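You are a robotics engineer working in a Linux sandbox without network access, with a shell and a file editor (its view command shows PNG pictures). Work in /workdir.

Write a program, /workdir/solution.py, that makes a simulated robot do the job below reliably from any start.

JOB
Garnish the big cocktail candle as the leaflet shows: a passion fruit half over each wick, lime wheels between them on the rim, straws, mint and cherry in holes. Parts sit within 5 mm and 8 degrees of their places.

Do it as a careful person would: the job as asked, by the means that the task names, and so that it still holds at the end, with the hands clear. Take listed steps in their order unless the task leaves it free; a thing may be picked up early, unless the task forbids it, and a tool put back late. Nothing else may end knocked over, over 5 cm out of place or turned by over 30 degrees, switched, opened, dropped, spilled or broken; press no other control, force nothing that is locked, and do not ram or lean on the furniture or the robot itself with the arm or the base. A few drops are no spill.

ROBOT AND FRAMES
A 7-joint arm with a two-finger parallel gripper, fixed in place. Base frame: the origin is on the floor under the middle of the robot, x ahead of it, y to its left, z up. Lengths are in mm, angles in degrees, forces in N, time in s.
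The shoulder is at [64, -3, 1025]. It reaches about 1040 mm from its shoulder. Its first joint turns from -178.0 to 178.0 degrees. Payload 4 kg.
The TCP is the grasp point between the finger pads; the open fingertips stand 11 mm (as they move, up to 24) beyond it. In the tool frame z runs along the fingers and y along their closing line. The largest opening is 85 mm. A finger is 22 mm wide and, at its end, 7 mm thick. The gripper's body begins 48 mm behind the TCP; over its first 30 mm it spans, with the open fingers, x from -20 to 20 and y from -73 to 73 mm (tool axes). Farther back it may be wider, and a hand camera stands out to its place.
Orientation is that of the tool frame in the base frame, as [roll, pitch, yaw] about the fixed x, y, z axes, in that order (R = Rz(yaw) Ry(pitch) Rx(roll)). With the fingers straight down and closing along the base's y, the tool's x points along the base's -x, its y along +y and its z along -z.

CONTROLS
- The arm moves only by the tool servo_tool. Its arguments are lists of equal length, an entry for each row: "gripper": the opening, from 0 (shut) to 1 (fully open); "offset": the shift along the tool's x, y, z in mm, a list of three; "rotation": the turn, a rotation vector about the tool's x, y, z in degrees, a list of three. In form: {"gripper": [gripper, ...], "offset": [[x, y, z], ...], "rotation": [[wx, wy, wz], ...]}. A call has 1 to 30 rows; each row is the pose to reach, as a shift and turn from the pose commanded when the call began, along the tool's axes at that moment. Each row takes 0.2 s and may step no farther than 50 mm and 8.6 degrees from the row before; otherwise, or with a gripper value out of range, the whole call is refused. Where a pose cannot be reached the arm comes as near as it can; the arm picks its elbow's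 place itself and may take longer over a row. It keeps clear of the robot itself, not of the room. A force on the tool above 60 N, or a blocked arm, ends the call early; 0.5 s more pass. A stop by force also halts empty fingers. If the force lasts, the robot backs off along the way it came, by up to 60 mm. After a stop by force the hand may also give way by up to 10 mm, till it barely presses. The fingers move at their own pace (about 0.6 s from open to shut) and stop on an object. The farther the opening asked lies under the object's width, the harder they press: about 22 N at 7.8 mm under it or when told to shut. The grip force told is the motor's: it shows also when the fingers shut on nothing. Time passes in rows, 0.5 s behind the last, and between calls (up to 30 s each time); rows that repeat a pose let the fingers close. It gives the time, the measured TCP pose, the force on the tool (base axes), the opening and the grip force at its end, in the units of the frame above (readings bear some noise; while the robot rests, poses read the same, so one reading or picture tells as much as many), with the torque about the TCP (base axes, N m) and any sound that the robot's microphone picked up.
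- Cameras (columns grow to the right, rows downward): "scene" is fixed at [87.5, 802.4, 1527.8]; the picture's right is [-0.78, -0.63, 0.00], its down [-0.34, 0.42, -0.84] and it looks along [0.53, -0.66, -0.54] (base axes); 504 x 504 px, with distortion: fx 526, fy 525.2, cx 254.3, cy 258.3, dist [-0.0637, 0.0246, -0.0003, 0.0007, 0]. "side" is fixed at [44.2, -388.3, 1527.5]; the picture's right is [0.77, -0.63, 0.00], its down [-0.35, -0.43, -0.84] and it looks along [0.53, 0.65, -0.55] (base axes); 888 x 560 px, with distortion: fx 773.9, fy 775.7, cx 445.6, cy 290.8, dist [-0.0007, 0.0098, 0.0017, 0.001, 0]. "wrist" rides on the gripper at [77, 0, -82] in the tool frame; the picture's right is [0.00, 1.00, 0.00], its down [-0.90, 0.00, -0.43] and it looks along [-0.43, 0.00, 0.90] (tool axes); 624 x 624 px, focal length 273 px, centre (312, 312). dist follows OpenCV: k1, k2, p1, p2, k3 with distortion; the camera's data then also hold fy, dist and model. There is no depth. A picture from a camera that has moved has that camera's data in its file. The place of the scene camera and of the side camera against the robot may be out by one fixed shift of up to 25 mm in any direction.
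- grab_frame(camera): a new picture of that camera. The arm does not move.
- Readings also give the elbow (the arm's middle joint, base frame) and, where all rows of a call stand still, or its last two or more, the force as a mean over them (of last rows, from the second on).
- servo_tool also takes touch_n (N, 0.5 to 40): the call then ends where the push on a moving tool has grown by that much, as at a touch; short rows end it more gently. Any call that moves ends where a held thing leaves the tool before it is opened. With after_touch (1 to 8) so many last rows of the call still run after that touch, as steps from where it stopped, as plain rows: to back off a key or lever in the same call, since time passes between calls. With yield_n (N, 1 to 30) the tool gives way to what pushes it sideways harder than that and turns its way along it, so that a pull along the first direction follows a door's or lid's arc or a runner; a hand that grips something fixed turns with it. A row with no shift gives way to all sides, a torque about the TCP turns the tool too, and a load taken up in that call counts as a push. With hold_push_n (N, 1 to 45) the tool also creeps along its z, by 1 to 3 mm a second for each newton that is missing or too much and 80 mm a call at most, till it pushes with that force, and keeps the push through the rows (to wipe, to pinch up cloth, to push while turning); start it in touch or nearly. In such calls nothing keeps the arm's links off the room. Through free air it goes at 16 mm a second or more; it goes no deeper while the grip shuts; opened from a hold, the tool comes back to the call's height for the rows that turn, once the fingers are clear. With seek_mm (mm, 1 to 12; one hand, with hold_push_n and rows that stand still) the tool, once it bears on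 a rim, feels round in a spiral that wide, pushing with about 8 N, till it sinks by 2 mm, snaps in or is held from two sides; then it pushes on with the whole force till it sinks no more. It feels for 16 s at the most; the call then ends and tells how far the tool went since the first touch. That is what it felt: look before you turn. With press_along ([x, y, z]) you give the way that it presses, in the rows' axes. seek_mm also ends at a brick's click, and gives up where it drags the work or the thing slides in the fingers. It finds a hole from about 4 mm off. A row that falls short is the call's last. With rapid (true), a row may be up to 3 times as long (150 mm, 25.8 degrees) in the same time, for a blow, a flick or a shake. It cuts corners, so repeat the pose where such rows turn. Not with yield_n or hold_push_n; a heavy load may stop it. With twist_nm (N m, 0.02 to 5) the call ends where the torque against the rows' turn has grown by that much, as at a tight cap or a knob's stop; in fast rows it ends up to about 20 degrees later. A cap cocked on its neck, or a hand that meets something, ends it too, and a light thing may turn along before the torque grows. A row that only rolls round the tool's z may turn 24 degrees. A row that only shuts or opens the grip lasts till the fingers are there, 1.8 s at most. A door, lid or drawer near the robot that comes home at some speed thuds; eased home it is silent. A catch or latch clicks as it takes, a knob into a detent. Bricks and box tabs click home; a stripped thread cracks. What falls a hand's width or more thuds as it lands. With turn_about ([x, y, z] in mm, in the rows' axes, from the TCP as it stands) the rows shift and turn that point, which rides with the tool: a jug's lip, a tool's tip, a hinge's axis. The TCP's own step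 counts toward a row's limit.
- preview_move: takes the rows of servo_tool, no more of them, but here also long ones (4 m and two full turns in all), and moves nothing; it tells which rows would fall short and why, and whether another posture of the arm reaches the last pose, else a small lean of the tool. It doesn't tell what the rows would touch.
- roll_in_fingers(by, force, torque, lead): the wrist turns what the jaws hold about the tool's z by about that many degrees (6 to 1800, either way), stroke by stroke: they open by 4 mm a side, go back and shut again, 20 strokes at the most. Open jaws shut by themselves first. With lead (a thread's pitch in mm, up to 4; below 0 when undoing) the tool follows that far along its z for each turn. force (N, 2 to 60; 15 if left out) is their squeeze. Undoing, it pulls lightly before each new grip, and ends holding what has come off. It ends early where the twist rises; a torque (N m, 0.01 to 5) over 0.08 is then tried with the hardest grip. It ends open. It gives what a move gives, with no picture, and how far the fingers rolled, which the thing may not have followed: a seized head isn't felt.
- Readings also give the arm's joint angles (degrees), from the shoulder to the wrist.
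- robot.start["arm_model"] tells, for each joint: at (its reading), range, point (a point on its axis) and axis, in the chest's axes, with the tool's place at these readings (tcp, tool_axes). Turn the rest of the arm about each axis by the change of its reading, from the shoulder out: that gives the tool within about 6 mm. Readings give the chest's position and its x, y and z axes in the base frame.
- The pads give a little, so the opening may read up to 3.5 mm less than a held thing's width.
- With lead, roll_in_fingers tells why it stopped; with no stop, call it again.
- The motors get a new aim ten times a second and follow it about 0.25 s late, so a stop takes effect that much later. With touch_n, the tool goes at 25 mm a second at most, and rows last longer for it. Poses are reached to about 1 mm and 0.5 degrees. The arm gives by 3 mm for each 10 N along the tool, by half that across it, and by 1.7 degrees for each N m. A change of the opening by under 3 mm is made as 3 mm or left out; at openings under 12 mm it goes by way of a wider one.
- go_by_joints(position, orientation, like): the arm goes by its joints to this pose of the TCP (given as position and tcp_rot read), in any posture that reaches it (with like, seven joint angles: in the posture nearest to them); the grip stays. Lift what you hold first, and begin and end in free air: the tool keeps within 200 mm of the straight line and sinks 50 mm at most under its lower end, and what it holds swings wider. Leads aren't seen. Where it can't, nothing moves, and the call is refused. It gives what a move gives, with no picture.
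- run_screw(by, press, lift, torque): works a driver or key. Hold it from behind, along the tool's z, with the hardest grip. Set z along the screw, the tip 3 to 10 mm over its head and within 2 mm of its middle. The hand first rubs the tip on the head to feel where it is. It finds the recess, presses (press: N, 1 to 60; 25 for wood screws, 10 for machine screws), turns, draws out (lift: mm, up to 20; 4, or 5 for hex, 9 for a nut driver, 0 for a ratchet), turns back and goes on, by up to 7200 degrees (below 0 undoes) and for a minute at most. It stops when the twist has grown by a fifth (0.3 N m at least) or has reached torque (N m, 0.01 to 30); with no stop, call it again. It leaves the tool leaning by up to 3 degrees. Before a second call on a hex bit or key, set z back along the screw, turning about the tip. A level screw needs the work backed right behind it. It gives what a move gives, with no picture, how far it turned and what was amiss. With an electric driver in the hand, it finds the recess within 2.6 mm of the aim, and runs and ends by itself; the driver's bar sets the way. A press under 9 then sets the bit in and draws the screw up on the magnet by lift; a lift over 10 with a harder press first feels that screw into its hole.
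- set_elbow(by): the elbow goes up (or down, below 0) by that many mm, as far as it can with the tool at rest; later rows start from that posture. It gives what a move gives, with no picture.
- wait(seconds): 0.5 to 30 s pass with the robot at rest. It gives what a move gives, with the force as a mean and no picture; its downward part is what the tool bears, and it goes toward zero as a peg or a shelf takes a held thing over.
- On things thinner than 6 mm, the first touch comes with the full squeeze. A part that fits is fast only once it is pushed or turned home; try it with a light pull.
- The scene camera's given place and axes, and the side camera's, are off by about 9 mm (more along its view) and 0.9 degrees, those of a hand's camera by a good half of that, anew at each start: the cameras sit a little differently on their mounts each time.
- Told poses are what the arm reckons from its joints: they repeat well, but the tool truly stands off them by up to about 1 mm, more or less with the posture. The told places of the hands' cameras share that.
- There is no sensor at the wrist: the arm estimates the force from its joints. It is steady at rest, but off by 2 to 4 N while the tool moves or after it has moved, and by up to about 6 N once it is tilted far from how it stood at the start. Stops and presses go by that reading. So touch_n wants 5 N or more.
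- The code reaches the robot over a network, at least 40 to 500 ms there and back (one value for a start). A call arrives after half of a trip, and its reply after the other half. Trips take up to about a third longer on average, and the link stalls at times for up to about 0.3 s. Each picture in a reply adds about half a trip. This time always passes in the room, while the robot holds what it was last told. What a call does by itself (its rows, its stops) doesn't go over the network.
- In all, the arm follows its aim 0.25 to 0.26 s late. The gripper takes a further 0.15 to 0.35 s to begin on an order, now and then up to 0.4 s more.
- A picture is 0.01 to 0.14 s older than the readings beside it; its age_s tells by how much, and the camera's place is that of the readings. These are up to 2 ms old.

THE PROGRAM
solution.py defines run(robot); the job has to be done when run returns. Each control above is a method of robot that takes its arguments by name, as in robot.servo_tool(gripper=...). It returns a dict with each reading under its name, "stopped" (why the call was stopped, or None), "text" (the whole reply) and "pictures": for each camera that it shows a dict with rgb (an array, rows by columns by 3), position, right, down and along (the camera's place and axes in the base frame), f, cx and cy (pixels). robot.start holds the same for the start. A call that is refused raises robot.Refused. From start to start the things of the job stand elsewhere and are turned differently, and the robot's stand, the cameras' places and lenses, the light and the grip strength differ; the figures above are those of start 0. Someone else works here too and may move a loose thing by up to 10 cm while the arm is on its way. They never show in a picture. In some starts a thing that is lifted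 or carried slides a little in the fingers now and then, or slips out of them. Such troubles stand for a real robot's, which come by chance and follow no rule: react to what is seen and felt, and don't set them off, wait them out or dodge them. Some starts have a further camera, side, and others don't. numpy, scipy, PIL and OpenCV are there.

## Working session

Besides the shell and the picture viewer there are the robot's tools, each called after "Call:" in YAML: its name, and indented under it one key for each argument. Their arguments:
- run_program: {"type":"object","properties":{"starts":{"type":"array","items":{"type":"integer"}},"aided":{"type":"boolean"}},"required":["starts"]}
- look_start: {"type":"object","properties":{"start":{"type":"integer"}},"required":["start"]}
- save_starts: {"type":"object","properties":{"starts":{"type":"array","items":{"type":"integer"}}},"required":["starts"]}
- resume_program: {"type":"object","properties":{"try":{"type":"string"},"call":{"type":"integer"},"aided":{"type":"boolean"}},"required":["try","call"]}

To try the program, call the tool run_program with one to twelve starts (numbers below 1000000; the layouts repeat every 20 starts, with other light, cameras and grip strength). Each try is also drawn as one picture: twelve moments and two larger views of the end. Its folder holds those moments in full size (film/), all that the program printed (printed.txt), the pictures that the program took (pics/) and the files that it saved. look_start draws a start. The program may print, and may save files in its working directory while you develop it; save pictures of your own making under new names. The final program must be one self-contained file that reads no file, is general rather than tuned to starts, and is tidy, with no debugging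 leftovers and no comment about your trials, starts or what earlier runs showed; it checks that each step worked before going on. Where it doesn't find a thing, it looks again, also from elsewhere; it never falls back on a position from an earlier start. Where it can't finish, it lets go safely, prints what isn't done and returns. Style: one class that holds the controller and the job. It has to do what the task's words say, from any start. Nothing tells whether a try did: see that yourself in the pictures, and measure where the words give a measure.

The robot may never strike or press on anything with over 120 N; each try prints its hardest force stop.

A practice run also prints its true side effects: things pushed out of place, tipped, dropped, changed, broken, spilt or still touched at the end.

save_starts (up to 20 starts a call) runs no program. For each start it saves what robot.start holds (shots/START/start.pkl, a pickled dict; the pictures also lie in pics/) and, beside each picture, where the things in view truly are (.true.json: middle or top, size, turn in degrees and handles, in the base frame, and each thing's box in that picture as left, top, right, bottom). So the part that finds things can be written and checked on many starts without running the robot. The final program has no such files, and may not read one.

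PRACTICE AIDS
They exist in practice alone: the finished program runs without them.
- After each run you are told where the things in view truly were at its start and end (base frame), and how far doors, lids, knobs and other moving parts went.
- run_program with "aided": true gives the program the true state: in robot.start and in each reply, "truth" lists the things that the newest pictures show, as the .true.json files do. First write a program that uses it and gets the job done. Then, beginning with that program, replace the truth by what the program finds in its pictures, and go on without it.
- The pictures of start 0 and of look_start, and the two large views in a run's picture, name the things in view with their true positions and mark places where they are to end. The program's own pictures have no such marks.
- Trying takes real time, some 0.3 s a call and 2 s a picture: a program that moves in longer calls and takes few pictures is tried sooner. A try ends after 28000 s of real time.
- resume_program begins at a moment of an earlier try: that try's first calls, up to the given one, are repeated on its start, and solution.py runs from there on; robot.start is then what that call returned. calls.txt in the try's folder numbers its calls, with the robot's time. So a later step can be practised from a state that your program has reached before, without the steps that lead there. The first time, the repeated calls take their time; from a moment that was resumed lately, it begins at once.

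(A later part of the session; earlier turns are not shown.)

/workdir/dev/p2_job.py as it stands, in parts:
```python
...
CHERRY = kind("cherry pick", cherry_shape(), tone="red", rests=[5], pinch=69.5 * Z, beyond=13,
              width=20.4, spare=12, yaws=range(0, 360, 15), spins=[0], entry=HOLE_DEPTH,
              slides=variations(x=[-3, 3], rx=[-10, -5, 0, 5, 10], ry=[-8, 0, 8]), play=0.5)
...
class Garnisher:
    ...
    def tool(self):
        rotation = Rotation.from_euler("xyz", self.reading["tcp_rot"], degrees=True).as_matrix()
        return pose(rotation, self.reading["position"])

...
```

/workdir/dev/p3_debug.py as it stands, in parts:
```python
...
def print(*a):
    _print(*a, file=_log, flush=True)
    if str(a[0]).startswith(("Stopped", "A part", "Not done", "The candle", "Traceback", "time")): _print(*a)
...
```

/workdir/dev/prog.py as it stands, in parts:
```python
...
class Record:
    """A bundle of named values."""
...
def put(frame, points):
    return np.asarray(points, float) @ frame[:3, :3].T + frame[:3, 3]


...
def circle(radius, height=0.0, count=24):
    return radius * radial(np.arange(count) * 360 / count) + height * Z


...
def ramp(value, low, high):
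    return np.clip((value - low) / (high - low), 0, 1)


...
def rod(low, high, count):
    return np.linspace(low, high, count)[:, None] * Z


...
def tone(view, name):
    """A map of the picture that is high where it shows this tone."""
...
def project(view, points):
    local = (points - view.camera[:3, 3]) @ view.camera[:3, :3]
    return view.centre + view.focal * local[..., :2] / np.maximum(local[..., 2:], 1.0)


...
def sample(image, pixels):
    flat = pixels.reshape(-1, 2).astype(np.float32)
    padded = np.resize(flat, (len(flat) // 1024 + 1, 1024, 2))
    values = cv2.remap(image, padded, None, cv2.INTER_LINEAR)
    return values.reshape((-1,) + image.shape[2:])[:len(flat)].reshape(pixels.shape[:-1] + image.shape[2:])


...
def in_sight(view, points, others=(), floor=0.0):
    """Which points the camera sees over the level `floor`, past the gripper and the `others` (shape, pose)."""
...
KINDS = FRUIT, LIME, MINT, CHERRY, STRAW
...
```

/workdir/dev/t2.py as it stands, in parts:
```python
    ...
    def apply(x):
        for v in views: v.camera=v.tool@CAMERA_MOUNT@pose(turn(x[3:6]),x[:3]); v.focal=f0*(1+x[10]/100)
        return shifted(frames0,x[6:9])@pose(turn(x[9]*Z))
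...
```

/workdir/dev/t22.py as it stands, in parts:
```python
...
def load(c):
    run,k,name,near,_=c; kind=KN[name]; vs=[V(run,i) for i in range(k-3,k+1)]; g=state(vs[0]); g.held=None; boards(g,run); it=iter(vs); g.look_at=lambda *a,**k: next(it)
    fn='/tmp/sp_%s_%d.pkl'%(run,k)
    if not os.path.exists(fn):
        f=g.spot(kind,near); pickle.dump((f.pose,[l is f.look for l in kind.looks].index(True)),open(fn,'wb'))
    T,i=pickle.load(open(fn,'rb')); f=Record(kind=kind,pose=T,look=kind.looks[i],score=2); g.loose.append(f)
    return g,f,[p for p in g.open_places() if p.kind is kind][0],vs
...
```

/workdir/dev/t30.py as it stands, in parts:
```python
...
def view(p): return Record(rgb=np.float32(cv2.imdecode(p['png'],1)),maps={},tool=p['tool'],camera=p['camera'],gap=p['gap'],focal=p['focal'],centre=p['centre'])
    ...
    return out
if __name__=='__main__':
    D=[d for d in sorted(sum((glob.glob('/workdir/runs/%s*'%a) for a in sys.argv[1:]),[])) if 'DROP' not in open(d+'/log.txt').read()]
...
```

```bash
cd /workdir/dev; grep -A16 -m1 "examine.*cherry" ../runs/024_start73/log.txt | sed 's/  */ /g; s/stopped in row.*got//' | cut -c1-150; grep -A8 -m1 "examine.*cherry" ../runs/024_start215/log.txt | sed 's/  */ /g; s/stopped in row.*got//' | cut -c1-150;  grep -h "^cal" ../runs/024_start73/log.txt ../runs/024_start215/log.txt; cat > ovh.py <<'EOF'
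import sys,pickle,cv2,numpy as np
from prog import *
K={k.name:k for k in KINDS}
def tile(d,k,draw=True,box=(250,490,192,432),s=330):
    p=pickle.load(open('/workdir/runs/%s/v%03d.pkl'%(d,k),'rb')); im=cv2.imdecode(p['png'],1)[:,:,::-1].copy()
    z=s/(box[1]-box[0]); im=cv2.resize(im[box[0]:box[1],box[2]:box[3]],(s,s),interpolation=cv2.INTER_CUBIC)
    try: q=pickle.load(open('/workdir/runs/%s/v%03d.pkl'%(d,k+1),'rb'))
    except FileNotFoundError: q=p
    v=Record(camera=p['camera'],focal=p['focal'],centre=p['centre'])
    if q['held'] and p['held'] and draw:
        for u in (project(v,put(p['tool']@q['held'][1],rod(0,70,8)))-[box[2],box[0]]+0.5)*z: cv2.circle(im,tuple(int(a) for a in u),2,(255,255,0),-1)
    cv2.putText(im,'%s v%d'%(d[9:],k),(3,14),0,0.5,(255,0,0),2); return im
if __name__=='__main__':
    T=[tile(a.split(':')[0],int(k)) for a in sys.argv[1:] for k in a.split(':')[1].split(',')]
    while len(T)%4: T.append(T[0]*0)
    cv2.imwrite('a.png',np.vstack([np.hstack(T[i:i+4]) for i in range(0,len(T),4)]))
EOF
python ovh.py 024_start73:76,77,78,79,80,81,82,83
```

```text
examine v75 c316 t=542 cherry pick 0.93 err [-1.7 -0. 0.7] tilt 1.1/3 yaw 255 tilt 1
 shut 20.4 30.7 [1. 0.9 2.1]
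 take True 0.99 20.4 [-41.4, 34.3, -23.5, 66.6, 12.3, 81.1, 95.3] 1 80 105
 held v77 0.62 err [-14.7 -3.8 -0.2] tilt 23.9/17 moved [-1.6 -0.5 -0.5] [ -7.4 -22.4 0.1] z 90.1 yaw 77 lean 1 gap 19.0
 held v78 0.72 err [-16.9 -4.8 -1.7] tilt 4.8/25 moved [-0.2 -0.2 0.6] [ 0.2 -4.7 0.9] z 15.2 yaw 78 lean 23 gap 19.7
 held v79 0.73 err [-16.3 -5. -1.6] tilt 0.7/30 moved [ 0. 0.1 -0. ] [ 0.3 -0.6 0.3] z 15.9 yaw 79 lean 28 gap 19.7
 stop[347] t=599  [ 592.5 -17.4 1070.1] [-1.1 -1.8 3.2] 19.7
 held v80 0.77 err [-17.2 -5.1 -2.2] tilt 0.3/31 moved [ 0.2 0. -0.3] [-0. -0.3 0.2] z 84.8 yaw 79 lean 28 gap 19.7
 track v80 True [ 0.6 -0.9]
 held v81 0.72 err [-17.6 -5.8 -1.5] tilt 0.2/32 moved [-0.1 -0. 0.1] [-0. 0.1 -0. ] z 16.0 yaw 79 lean 29 gap 19.7
 held v82 0.77 err [-16.9 -5.2 -2.1] tilt 0.4/32 moved [ 0. -0. -0.1] [-0.2 0.3 0.1] z 8.8 yaw 79 lean 28 gap 19.7
 SHORT c363 3.4 [ 593.2 -18.7 1064.8] strain -66 twist -118 [22.0, 34.5, 17.3, 62.0, 18.0, 88.5, -111.5]
 SHORT c364 5.4 [ 593.2 -18.7 1054.8] strain -64 twist -119 [22.0, 34.4, 17.3, 65.4, 18.2, 85.5, -112.1]
 held v83 0.55 err [-34.7 -7.1 4.6] tilt 0.5/68 moved [-1.3 0.2 -0.4] [ 0.1 -0.2 0.6] z -30.0 yaw 78 lean 28 gap 19.7
 track v83 True [-0.4 1.2]
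 sits v84 False ch 0.13 1.6 0.0 err [ 6.2 38.1 -4.3] tilt 0.0/103
 track v85 True [-0.1 -1.1]
examine v74 c321 t=446 cherry pick 0.96 err [-0.1 -0.4 -0.7] tilt 2.8/3 yaw 106 tilt 3
 shut 20.3 23.3 [-1.1 0.4 0.6]
 take True 0.98 20.0 [-24.2, 30.2, 20.6, 72.5, -13.2, 78.7, -29.5] 3 78 -38
 held v76 0.87 err [-0.1 0.6 -0.5] tilt 1.0/1 moved [-0.2 0.5 -0.7] [ 1.1 -0.4 -0.3] z 83.6 yaw 185 lean 0 gap 20.3
 track v76 True [-0.2 0.9]
 held v77 0.79 err [-0.3 0.6 -0.2] tilt 0.3/0 moved [-0.1 -0. 0.2] [ 0.3 -0. -0.3] z 15.3 yaw 185 lean 1 gap 20.3
 held v78 0.76 err [-2.4 0.2 -0.3] tilt 2.9/1 moved [-0.1 -0.1 -0. ] [-0.2 -2.7 0.1] z 6.4 yaw 185 lean 2 gap 20.0
 stop[351] t=487  [ 493. -65.9 1059.4] [0.3 0.2 1.5] 20.3
 held v79 0.78 err [-2.4 -0. 0.6] tilt 0.5/3 moved [-0.2 0.2 0.5] [ 0.2 -0.2 0.1] z -0.7 yaw 185 lean 4 gap 20.3
cal v16 [ 4.6 -4.8  7.6] [0.2 0.3 0.6] [594.  -63.1 978.7] 91.5 [([595.0, -64.0, 956.0], -269.0)]
cal v8 [-0.8 -0.9  2.7] [ 0.3 -0.5 -0.2] [530.2 -52.4 977.9] -159.3 [([530.0, -52.0, 956.0], -159.0)]
```

View /workdir/dev/a.png

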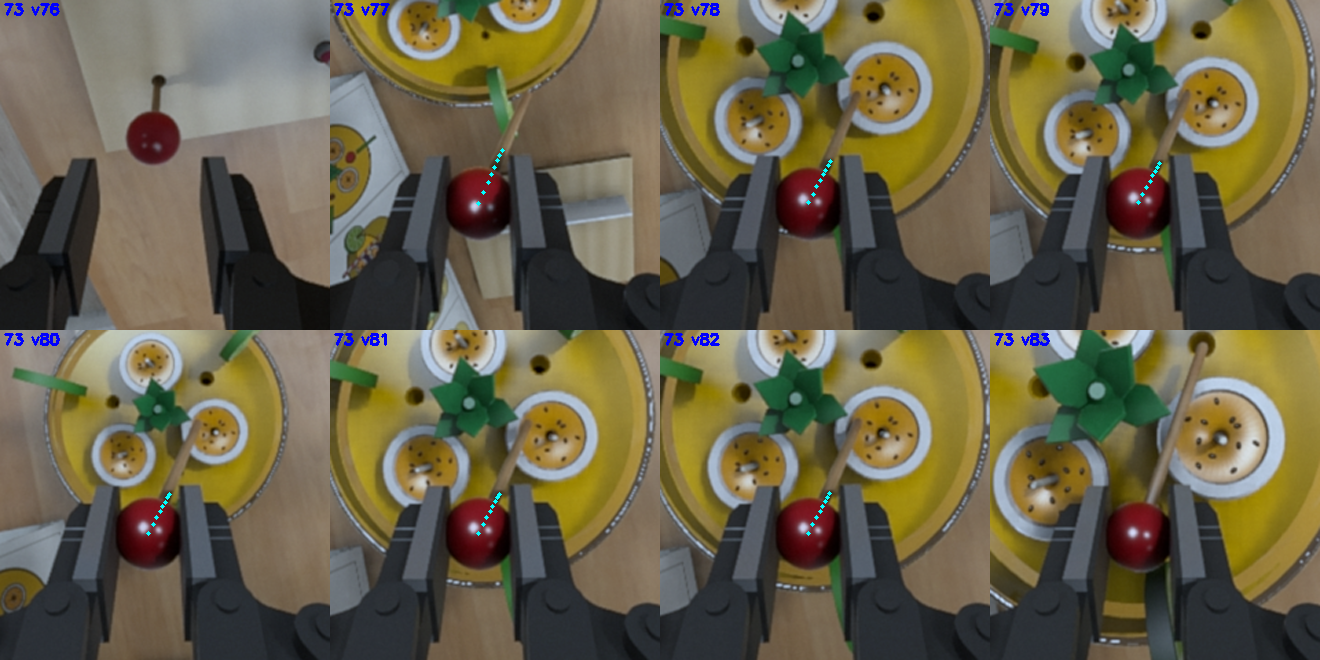

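```bash
cd /workdir/dev; python - <<'EOF'
import pickle,cv2,numpy as np
from ovh import *
for d,k in (('024_start73',77),('024_start73',78),('024_start215',77),('024_start215',78)):
    p=pickle.load(open('/workdir/runs/%s/v%03d.pkl'%(d,k),'rb')); print([t for t in p['truth'] if t['name'].startswith('cher')])
T=[tile('024_start215',k,False,(275,395,252,372),330) for k in (76,77,78,79)]+[tile('024_start215',k,True,(275,395,252,372),330) for k in (76,77,78,79)]
cv2.imwrite('a.png',np.vstack([np.hstack(T[:4]),np.hstack(T[4:])]))
EOF
```

```text
[{'name': 'cherry pick', 'centre': [586.0, -24.0, 1105.0], 'size': [21.0, 21.0, 80.0], 'yaw': 85.0, 'tilt': 17, 'foot_top_z': [1063.0, 1146.0]}]
[{'name': 'cherry pick', 'centre': [586.0, -35.0, 1038.0], 'size': [21.0, 21.0, 80.0], 'yaw': 85.0, 'tilt': 25, 'foot_top_z': [996.0, 1080.0]}]
[{'name': 'cherry pick', 'centre': [492.0, -66.0, 1033.0], 'size': [21.0, 21.0, 80.0], 'yaw': -10.0, 'tilt': 0, 'foot_top_z': [993.0, 1073.0]}]
[{'name': 'cherry pick', 'centre': [494.0, -67.0, 1024.0], 'size': [21.0, 21.0, 80.0], 'yaw': -10.0, 'tilt': 1, 'foot_top_z': [984.0, 1064.0]}]
```

View /workdir/dev/a.png

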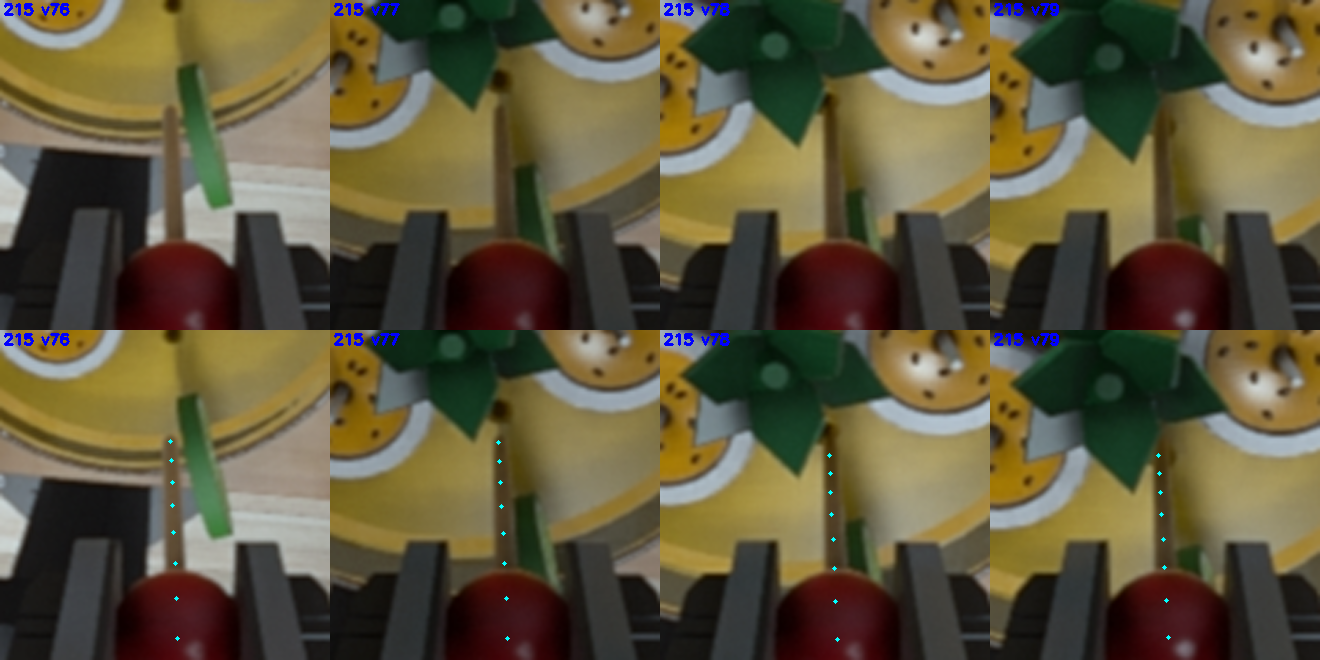

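```bash
cd /workdir/dev; cat > t31.py <<'EOF'
import sys,glob,pickle,cv2,numpy as np,os
from t30 import *
def allseqs(name):
    out=[]
    for d in sorted(glob.glob('/workdir/runs/0[012]*')):
        if not os.path.exists(d+'/log.txt') or d.split('/')[-1]<'008': continue
        cur=[]
        for f in sorted(glob.glob(d+'/v*.pkl')):
            p=pickle.load(open(f,'rb')); p['f']=f
            if p.get('held') and p['truth'] and p['held'][0]==name: cur.append(p)
            else:
                if len(cur)>=3: out.append(cur)
                cur=[]
    return out
if __name__=='__main__':
    for n in ('cherry pick','mint sprig'):
        S=allseqs(n); pickle.dump(S,open('/tmp/%s.pkl'%n[:4],'wb')); print(n,len(S),sum(map(len,S)))
EOF
python t31.py; cat > t32.py <<'EOF'
from t30 import *
SW=np.stack(np.meshgrid(np.arange(-36,37.),np.arange(-30,76.)),-1).reshape(-1,2)
def evidence(view,ball,directions,floor,mode=0):
    points=ball+directions[:,None]*np.linspace(10.2,69.5,50)[:,None]
    pixels=project(view,points); eye=view.camera[:3,3]
    steps=np.gradient(pixels,axis=1); lengths=np.linalg.norm(steps,axis=2)+1e-9
    aside=steps[...,::-1]*[1,-1]*((1.6*view.focal/np.linalg.norm(points-eye,axis=2)+1.5)/lengths)[...,None]
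    mid=sample(view.rgb,pixels)
    c=[ramp(np.linalg.norm(sample(view.rgb,pixels+s*aside)-mid,axis=2),4,16) for s in (-1,1)]
    shown=(np.minimum(*c) if mode==0 else (c[0]+c[1])/2 if mode==1 else np.sqrt(c[0]*c[1]))*sample(tone(view,'tan'),pixels)
    seen=in_sight(view,points.reshape(-1,3),(),floor).reshape(lengths.shape)&(np.linalg.norm(pixels-project(view,ball),axis=2)>11*view.focal/np.linalg.norm(ball-eye))
    return ((shown-0.35)*seen*lengths).sum(1)
def dirs(held):
    axes=Rotation.align_vectors([-held[:3,2],Y],[Z,Y],[np.inf,1])[0].as_matrix()
    return Rotation.from_rotvec(np.c_[SW,0*SW[:,0]],degrees=True).apply(Z)@axes.T
def work(s):
    held=s[0]['held'][1]; D=dirs(held); ball=put(held,CHERRY.pinch); o=[]
    for p in s[:4]:
        v=view(p); E=evidence(v,put(v.tool,ball),D@v.tool[:3,:3].T,p['candle'][2,3]+1,int(sys.argv[1]))
        E=E-np.minimum(((SW/[8,4])**2).sum(1),8); k=E.argmax(); o.append('%3d,%3d (%2d)'%(*SW[k],E[k]))
    T=[np.linalg.inv(p['tool'])@np.append(t['centre'],1) for p in s[:3] for t in p['truth'] if t['name'].startswith('cher')]
    d=np.mean(T,0)[:3]-ball; k=(D@d).argmax()
    return s[0]['f'][14:-4].replace('start','')+' truth %3d,%3d | '%tuple(SW[k])+' '.join(o)
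if __name__=='__main__':
    print('\n'.join(Pool(2).map(work,pickle.load(open('/tmp/cher.pkl','rb')))))
EOF
export OMP_NUM_THREADS=1 OPENBLAS_NUM_THREADS=1; time python t32.py 0
```

```text
cherry pick 60 440
mint sprig 56 343
009_10/v061 truth   0, -2 |   0,  0 (27)   0,  0 (25)   4, -5 ( 0)   1,  0 (27)
009_7/v054 truth   0, -1 |   0,  0 (23)  -1, -1 (22)   4,  0 ( 6)
009_8/v054 truth  -4,  2 |  -2,  3 (27)  -2,  3 (26)  -3, -2 (19)  -2,  2 (20)
010_12/v083 truth   0,  1 |   0,  3 (26)   1,  1 (20)   1,  1 (23)   1,  2 (24)
010_13/v074 truth   1,  2 |  -1,  0 (21)  -1,  1 (21)  -1,  0 (25)  -1, -2 (22)
010_14/v067 truth   0, -1 |   0, -2 (20)   0,  0 (25)   0,  0 (25)   2,  0 (10)
010_15/v068 truth   0, -2 |   1,  0 (18)   1,  0 (24)   1, -4 (21)   0, -1 ( 3)
010_16/v068 truth   2,  3 |   1,  0 (20)   1,  1 (29)   1,  0 (22)   2, -1 (10)
010_17/v081 truth   0,  1 |   0,  0 (28)   0,  0 (29)   0,  1 (29)   1, -4 ( 9)
010_5/v074 truth   0,  0 |   0,  0 (24)   0,  0 (20)   0,  0 (17)   1, -2 ( 6)
010_9/v068 truth  -1,  3 |   0,  1 (23)   1,  0 (21)   0,  1 (23)   0, -4 ( 2)
011_18/v070 truth   1, -1 |   0,  1 (21)   0, -1 (21)   1, -1 (20)   0, -2 (17)
011_19/v078 truth   0, -1 |   1,  0 (21)   1,  0 (25)   0,  0 (23)   0,  0 (22)
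011_20/v083 truth   3,  0 |   3, -1 (22)   3,  0 (25)   4,  0 (25)   3, -3 ( 6)
011_21/v069 truth   2,  0 |   0, -1 (17)   1,  0 (21)   1,  0 (20)  -1, -3 ( 2)
011_22/v069 truth   1, -2 |   1,  1 (23)   1,  0 (25)   0, -1 (22)   1, -4 ( 7)
011_23/v070 truth   0, -2 |   1,  0 (13)   0, -2 (16)   0, -2 (13)   1, -1 (13)
011_24/v070 truth   0, -1 |   0,  0 (27)   0, -2 (21)   0, -3 (21)   0,  0 (12)
011_26/v069 truth -13,  1 | -13, -1 (27) -13, -1 (29) -13, -2 (27) -12, -4 ( 4)
011_27/v069 truth   0, -2 |   0,  1 (24)   1,  0 (26)  -1,  2 (22)   0, -3 ( 2)
011_28/v071 truth   1,  1 |   1,  0 (15)   1,  0 (20)   1,  0 (18)   1, -1 ( 9)
011_29/v069 truth   0,  2 |   1,  4 (26)   1,  0 (21)   1,  0 (17)   1,  3 (20)
011_30/v077 truth   0,  0 |   0,  2 (29)   0,  0 (29)   0, -1 (26)   1, -3 (11)
014_40/v174 truth   2,-13 |  -2, -2 ( 0)  -2, -2 ( 0) -33, 15 ( 0)   1, -3 ( 0)
014_43/v155 truth  -1, -7 |   0,  0 ( 0) -36, 13 ( 2)   0,  0 ( 0)   0,  0 ( 0)
015_41/v247 truth   1, 10 |   2,  1 (47)   2,  1 (48)   2, -1 (45)   2,  3 (18)
015_45/v210 truth   0,  1 |   0,  0 ( 0)   0,  0 ( 0)   0,  0 ( 0)   0,  0 ( 0)
015_52/v114 truth   1,  3 |   0,  2 (73)   1, -1 (71)   1, -1 (70)   0,  0 (71)
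018_44/v160 truth   0, 12 |   0,  5 (32)   1,  4 (40)   1, -1 (32)   2,  0 (21)
018_46/v160 truth   0,  2 |   1,  3 (38)   1,  0 (39)   0, -1 (33)  36,  1 ( 4)
018_46/v199 truth   0, -1 |   0,  0 (41)   0, -4 (36)   1, -3 (23)  36, -2 ( 3)
018_46/v237 truth   0,  1 |   1,  3 (41)   1, -1 (37)   2,  3 (35)   2,  0 (25)
018_46/v276 truth   0, -2 |   1,  1 (45)   2,  1 (41)   2, -2 (38)   4,  0 ( 6)
018_49/v422 truth   1,  1 |   1,  1 (46)   1,  1 (44)   1, -2 (43)   1, -1 (22)
019_50/v165 truth   0,  3 |   1,  2 (14)   1, -1 (23)   1, -1 (20)   1, -1 (20)
019_51/v129 truth   1,  2 |   0, -3 (40)   1, -2 (45)   0, -2 (32)  -4, -2 ( 0)
019_55/v164 truth   0,  0 |   0,  1 ( 1)   1,  3 ( 1)   0,  0 ( 0)   1, -2 ( 1)
019_56/v168 truth   0,  3 |   0,  3 (41)   0, -2 (35)  -1, -1 (28)  -5, -3 ( 3)
020_57/v069 truth   2, -3 |   2, -1 (20)   2, -1 (10)   2, -1 (12)   2, -1 (15)
020_58/v069 truth   9,  2 |   9,  2 (28)   8,  2 (24)   7, -1 (23)   9,  1 ( 6)
020_59/v069 truth   1, -2 |   0,  0 (20)   0, -2 (22)   0, -2 (21)   3, -2 ( 2)
020_60/v073 truth   1, -1 |   1, -1 (14)   1, -2 (20)   1, -1 (14)   1,  1 (14)
020_61/v070 truth   1, -1 |   0,  0 (28)   0,  0 (28)  -1, -1 (24)   2,  0 (13)
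020_62/v069 truth   1,  1 |   0,  1 (27)   1,  1 (27)   1,  1 (22)   0, -2 ( 8)
020_63/v073 truth   8,  0 |   8,  1 (25)   9,  0 (22)   8, -4 (20)   8, -1 (12)
020_64/v069 truth   1, -2 |   0, -1 (25)   0, -1 (23)   0, -3 (20)   1,  0 ( 3)
020_65/v070 truth   0,  0 |   0,  0 (25)   0,  1 (26)   0, -1 (23)   0, -3 (19)
020_66/v076 truth   1,  0 |   1,  0 (27)   1,  2 (31)   1, -3 (24)   1, -1 ( 8)
020_67/v068 truth  -1, -1 |  -1,  0 (11)   0, -1 (20)  -1,  0 (20)   1, -3 ( 0)
020_68/v070 truth   1, -1 |   0, -1 (17)   0, -1 (25)   0, -3 (20)   0, -1 ( 9)
022_207/v070 truth   1, -1 |   1,  0 (17)   1,  1 (22)   1,  1 (22)   1, -1 (22)
022_215/v076 truth   1,  0 |   0,  0 (11)   0,  0 (20)   1,  0 (18)   1,  0 (13)
024_215/v076 truth   1,  0 |   0,  0 (14)   0,  0 (21)   0, -3 (17)   0, -3 (13)
024_318/v069 truth   1, -2 |   1,  0 (24)   2,  0 (29)   1,  0 (30)   3, -5 (10)
024_324/v077 truth  -1, -1 |  -1,  0 (25)   0, -2 (20)  -1, -1 (22)  -2, -3 ( 5)
024_69/v073 truth   1, -2 |   0,  0 (27)   0,  0 (23)   0,  2 (24)   0,  2 (12)
024_70/v069 truth   1,  0 |   0,  0 (24)   0,  0 (24)   0,  0 (22)   0,  1 (11)
024_71/v068 truth   1,  0 |   1,  1 (23)   1, -2 (20)   0, -1 (17)   1, -1 ( 7)
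024_72/v069 truth   1, -1 |  -1,  1 (23)   0,  1 (27)  -1,  1 (27)  -1, -3 ( 7)
024_73/v077 truth -15,  3 |  -4,-28 (-7)  32,-14 (-4)  33,-19 (-3)  -7,-28 (-7)
real	1m36.657s
user	2m57.038s
sys	0m3.384s
```

```bash
cd /workdir/dev; ls; cmp final_v1.py ../solution.py && echo same; wc -l p1_vision.py p2_job.py final_v1.py; cat t32.py
```

```text
a.png
an.py
b.png
ba.py
base.py
chk.py
d.py
dl.sh
dr.py
ed.py
final_v1.py
mint.py
mk.sh
mont.py
ov.py
ovh.py
p1_old.py
p1_v2.py
p1_v3.py
p1_v4.py
p1_v5.py
p1_vision.py
p2_job.py
p2_old.py
p2_v2.py
p2_v3.py
p2_v4.py
p2_v5.py
p3_debug.py
p4_collect.py
p4_drop.py
prog.py
rec.py
seq.py
sheet.py
st.py
st2.py
st3.py
t0.py
t1.py
t10.py
t11.py
t12.py
t13.py
t14.py
t15.py
t16.py
t17.py
t18.py
t19.py
t2.py
t20.py
t21.py
t22.py
t23.py
t24.py
t25.py
t26.py
t27.py
t28.py
t3.py
t30.py
t31.py
t32.py
t4.py
t5.py
t6.py
t7.py
t8.py
t9.py
u.py
same
   600 p1_vision.py
   868 p2_job.py
  1464 final_v1.py
  2932 total
from t30 import *
SW=np.stack(np.meshgrid(np.arange(-36,37.),np.arange(-30,76.)),-1).reshape(-1,2)
def evidence(view,ball,directions,floor,mode=0):
    points=ball+directions[:,None]*np.linspace(10.2,69.5,50)[:,None]
    pixels=project(view,points); eye=view.camera[:3,3]
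    steps=np.gradient(pixels,axis=1); lengths=np.linalg.norm(steps,axis=2)+1e-9
    aside=steps[...,::-1]*[1,-1]*((1.6*view.focal/np.linalg.norm(points-eye,axis=2)+1.5)/lengths)[...,None]
    mid=sample(view.rgb,pixels)
    c=[ramp(np.linalg.norm(sample(view.rgb,pixels+s*aside)-mid,axis=2),4,16) for s in (-1,1)]
    shown=(np.minimum(*c) if mode==0 else (c[0]+c[1])/2 if mode==1 else np.sqrt(c[0]*c[1]))*sample(tone(view,'tan'),pixels)
    seen=in_sight(view,points.reshape(-1,3),(),floor).reshape(lengths.shape)&(np.linalg.norm(pixels-project(view,ball),axis=2)>11*view.focal/np.linalg.norm(ball-eye))
    return ((shown-0.35)*seen*lengths).sum(1)
def dirs(held):
    axes=Rotation.align_vectors([-held[:3,2],Y],[Z,Y],[np.inf,1])[0].as_matrix()
    return Rotation.from_rotvec(np.c_[SW,0*SW[:,0]],degrees=True).apply(Z)@axes.T
def work(s):
    held=s[0]['held'][1]; D=dirs(held); ball=put(held,CHERRY.pinch); o=[]
    for p in s[:4]:
        v=view(p); E=evidence(v,put(v.tool,ball),D@v.tool[:3,:3].T,p['candle'][2,3]+1,int(sys.argv[1]))
        E=E-np.minimum(((SW/[8,4])**2).sum(1),8); k=E.argmax(); o.append('%3d,%3d (%2d)'%(*SW[k],E[k]))
    T=[np.linalg.inv(p['tool'])@np.append(t['centre'],1) for p in s[:3] for t in p['truth'] if t['name'].startswith('cher')]
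    d=np.mean(T,0)[:3]-ball; k=(D@d).argmax()
    return s[0]['f'][14:-4].replace('start','')+' truth %3d,%3d | '%tuple(SW[k])+' '.join(o)
if __name__=='__main__':
    print('\n'.join(Pool(2).map(work,pickle.load(open('/tmp/cher.pkl','rb')))))
```

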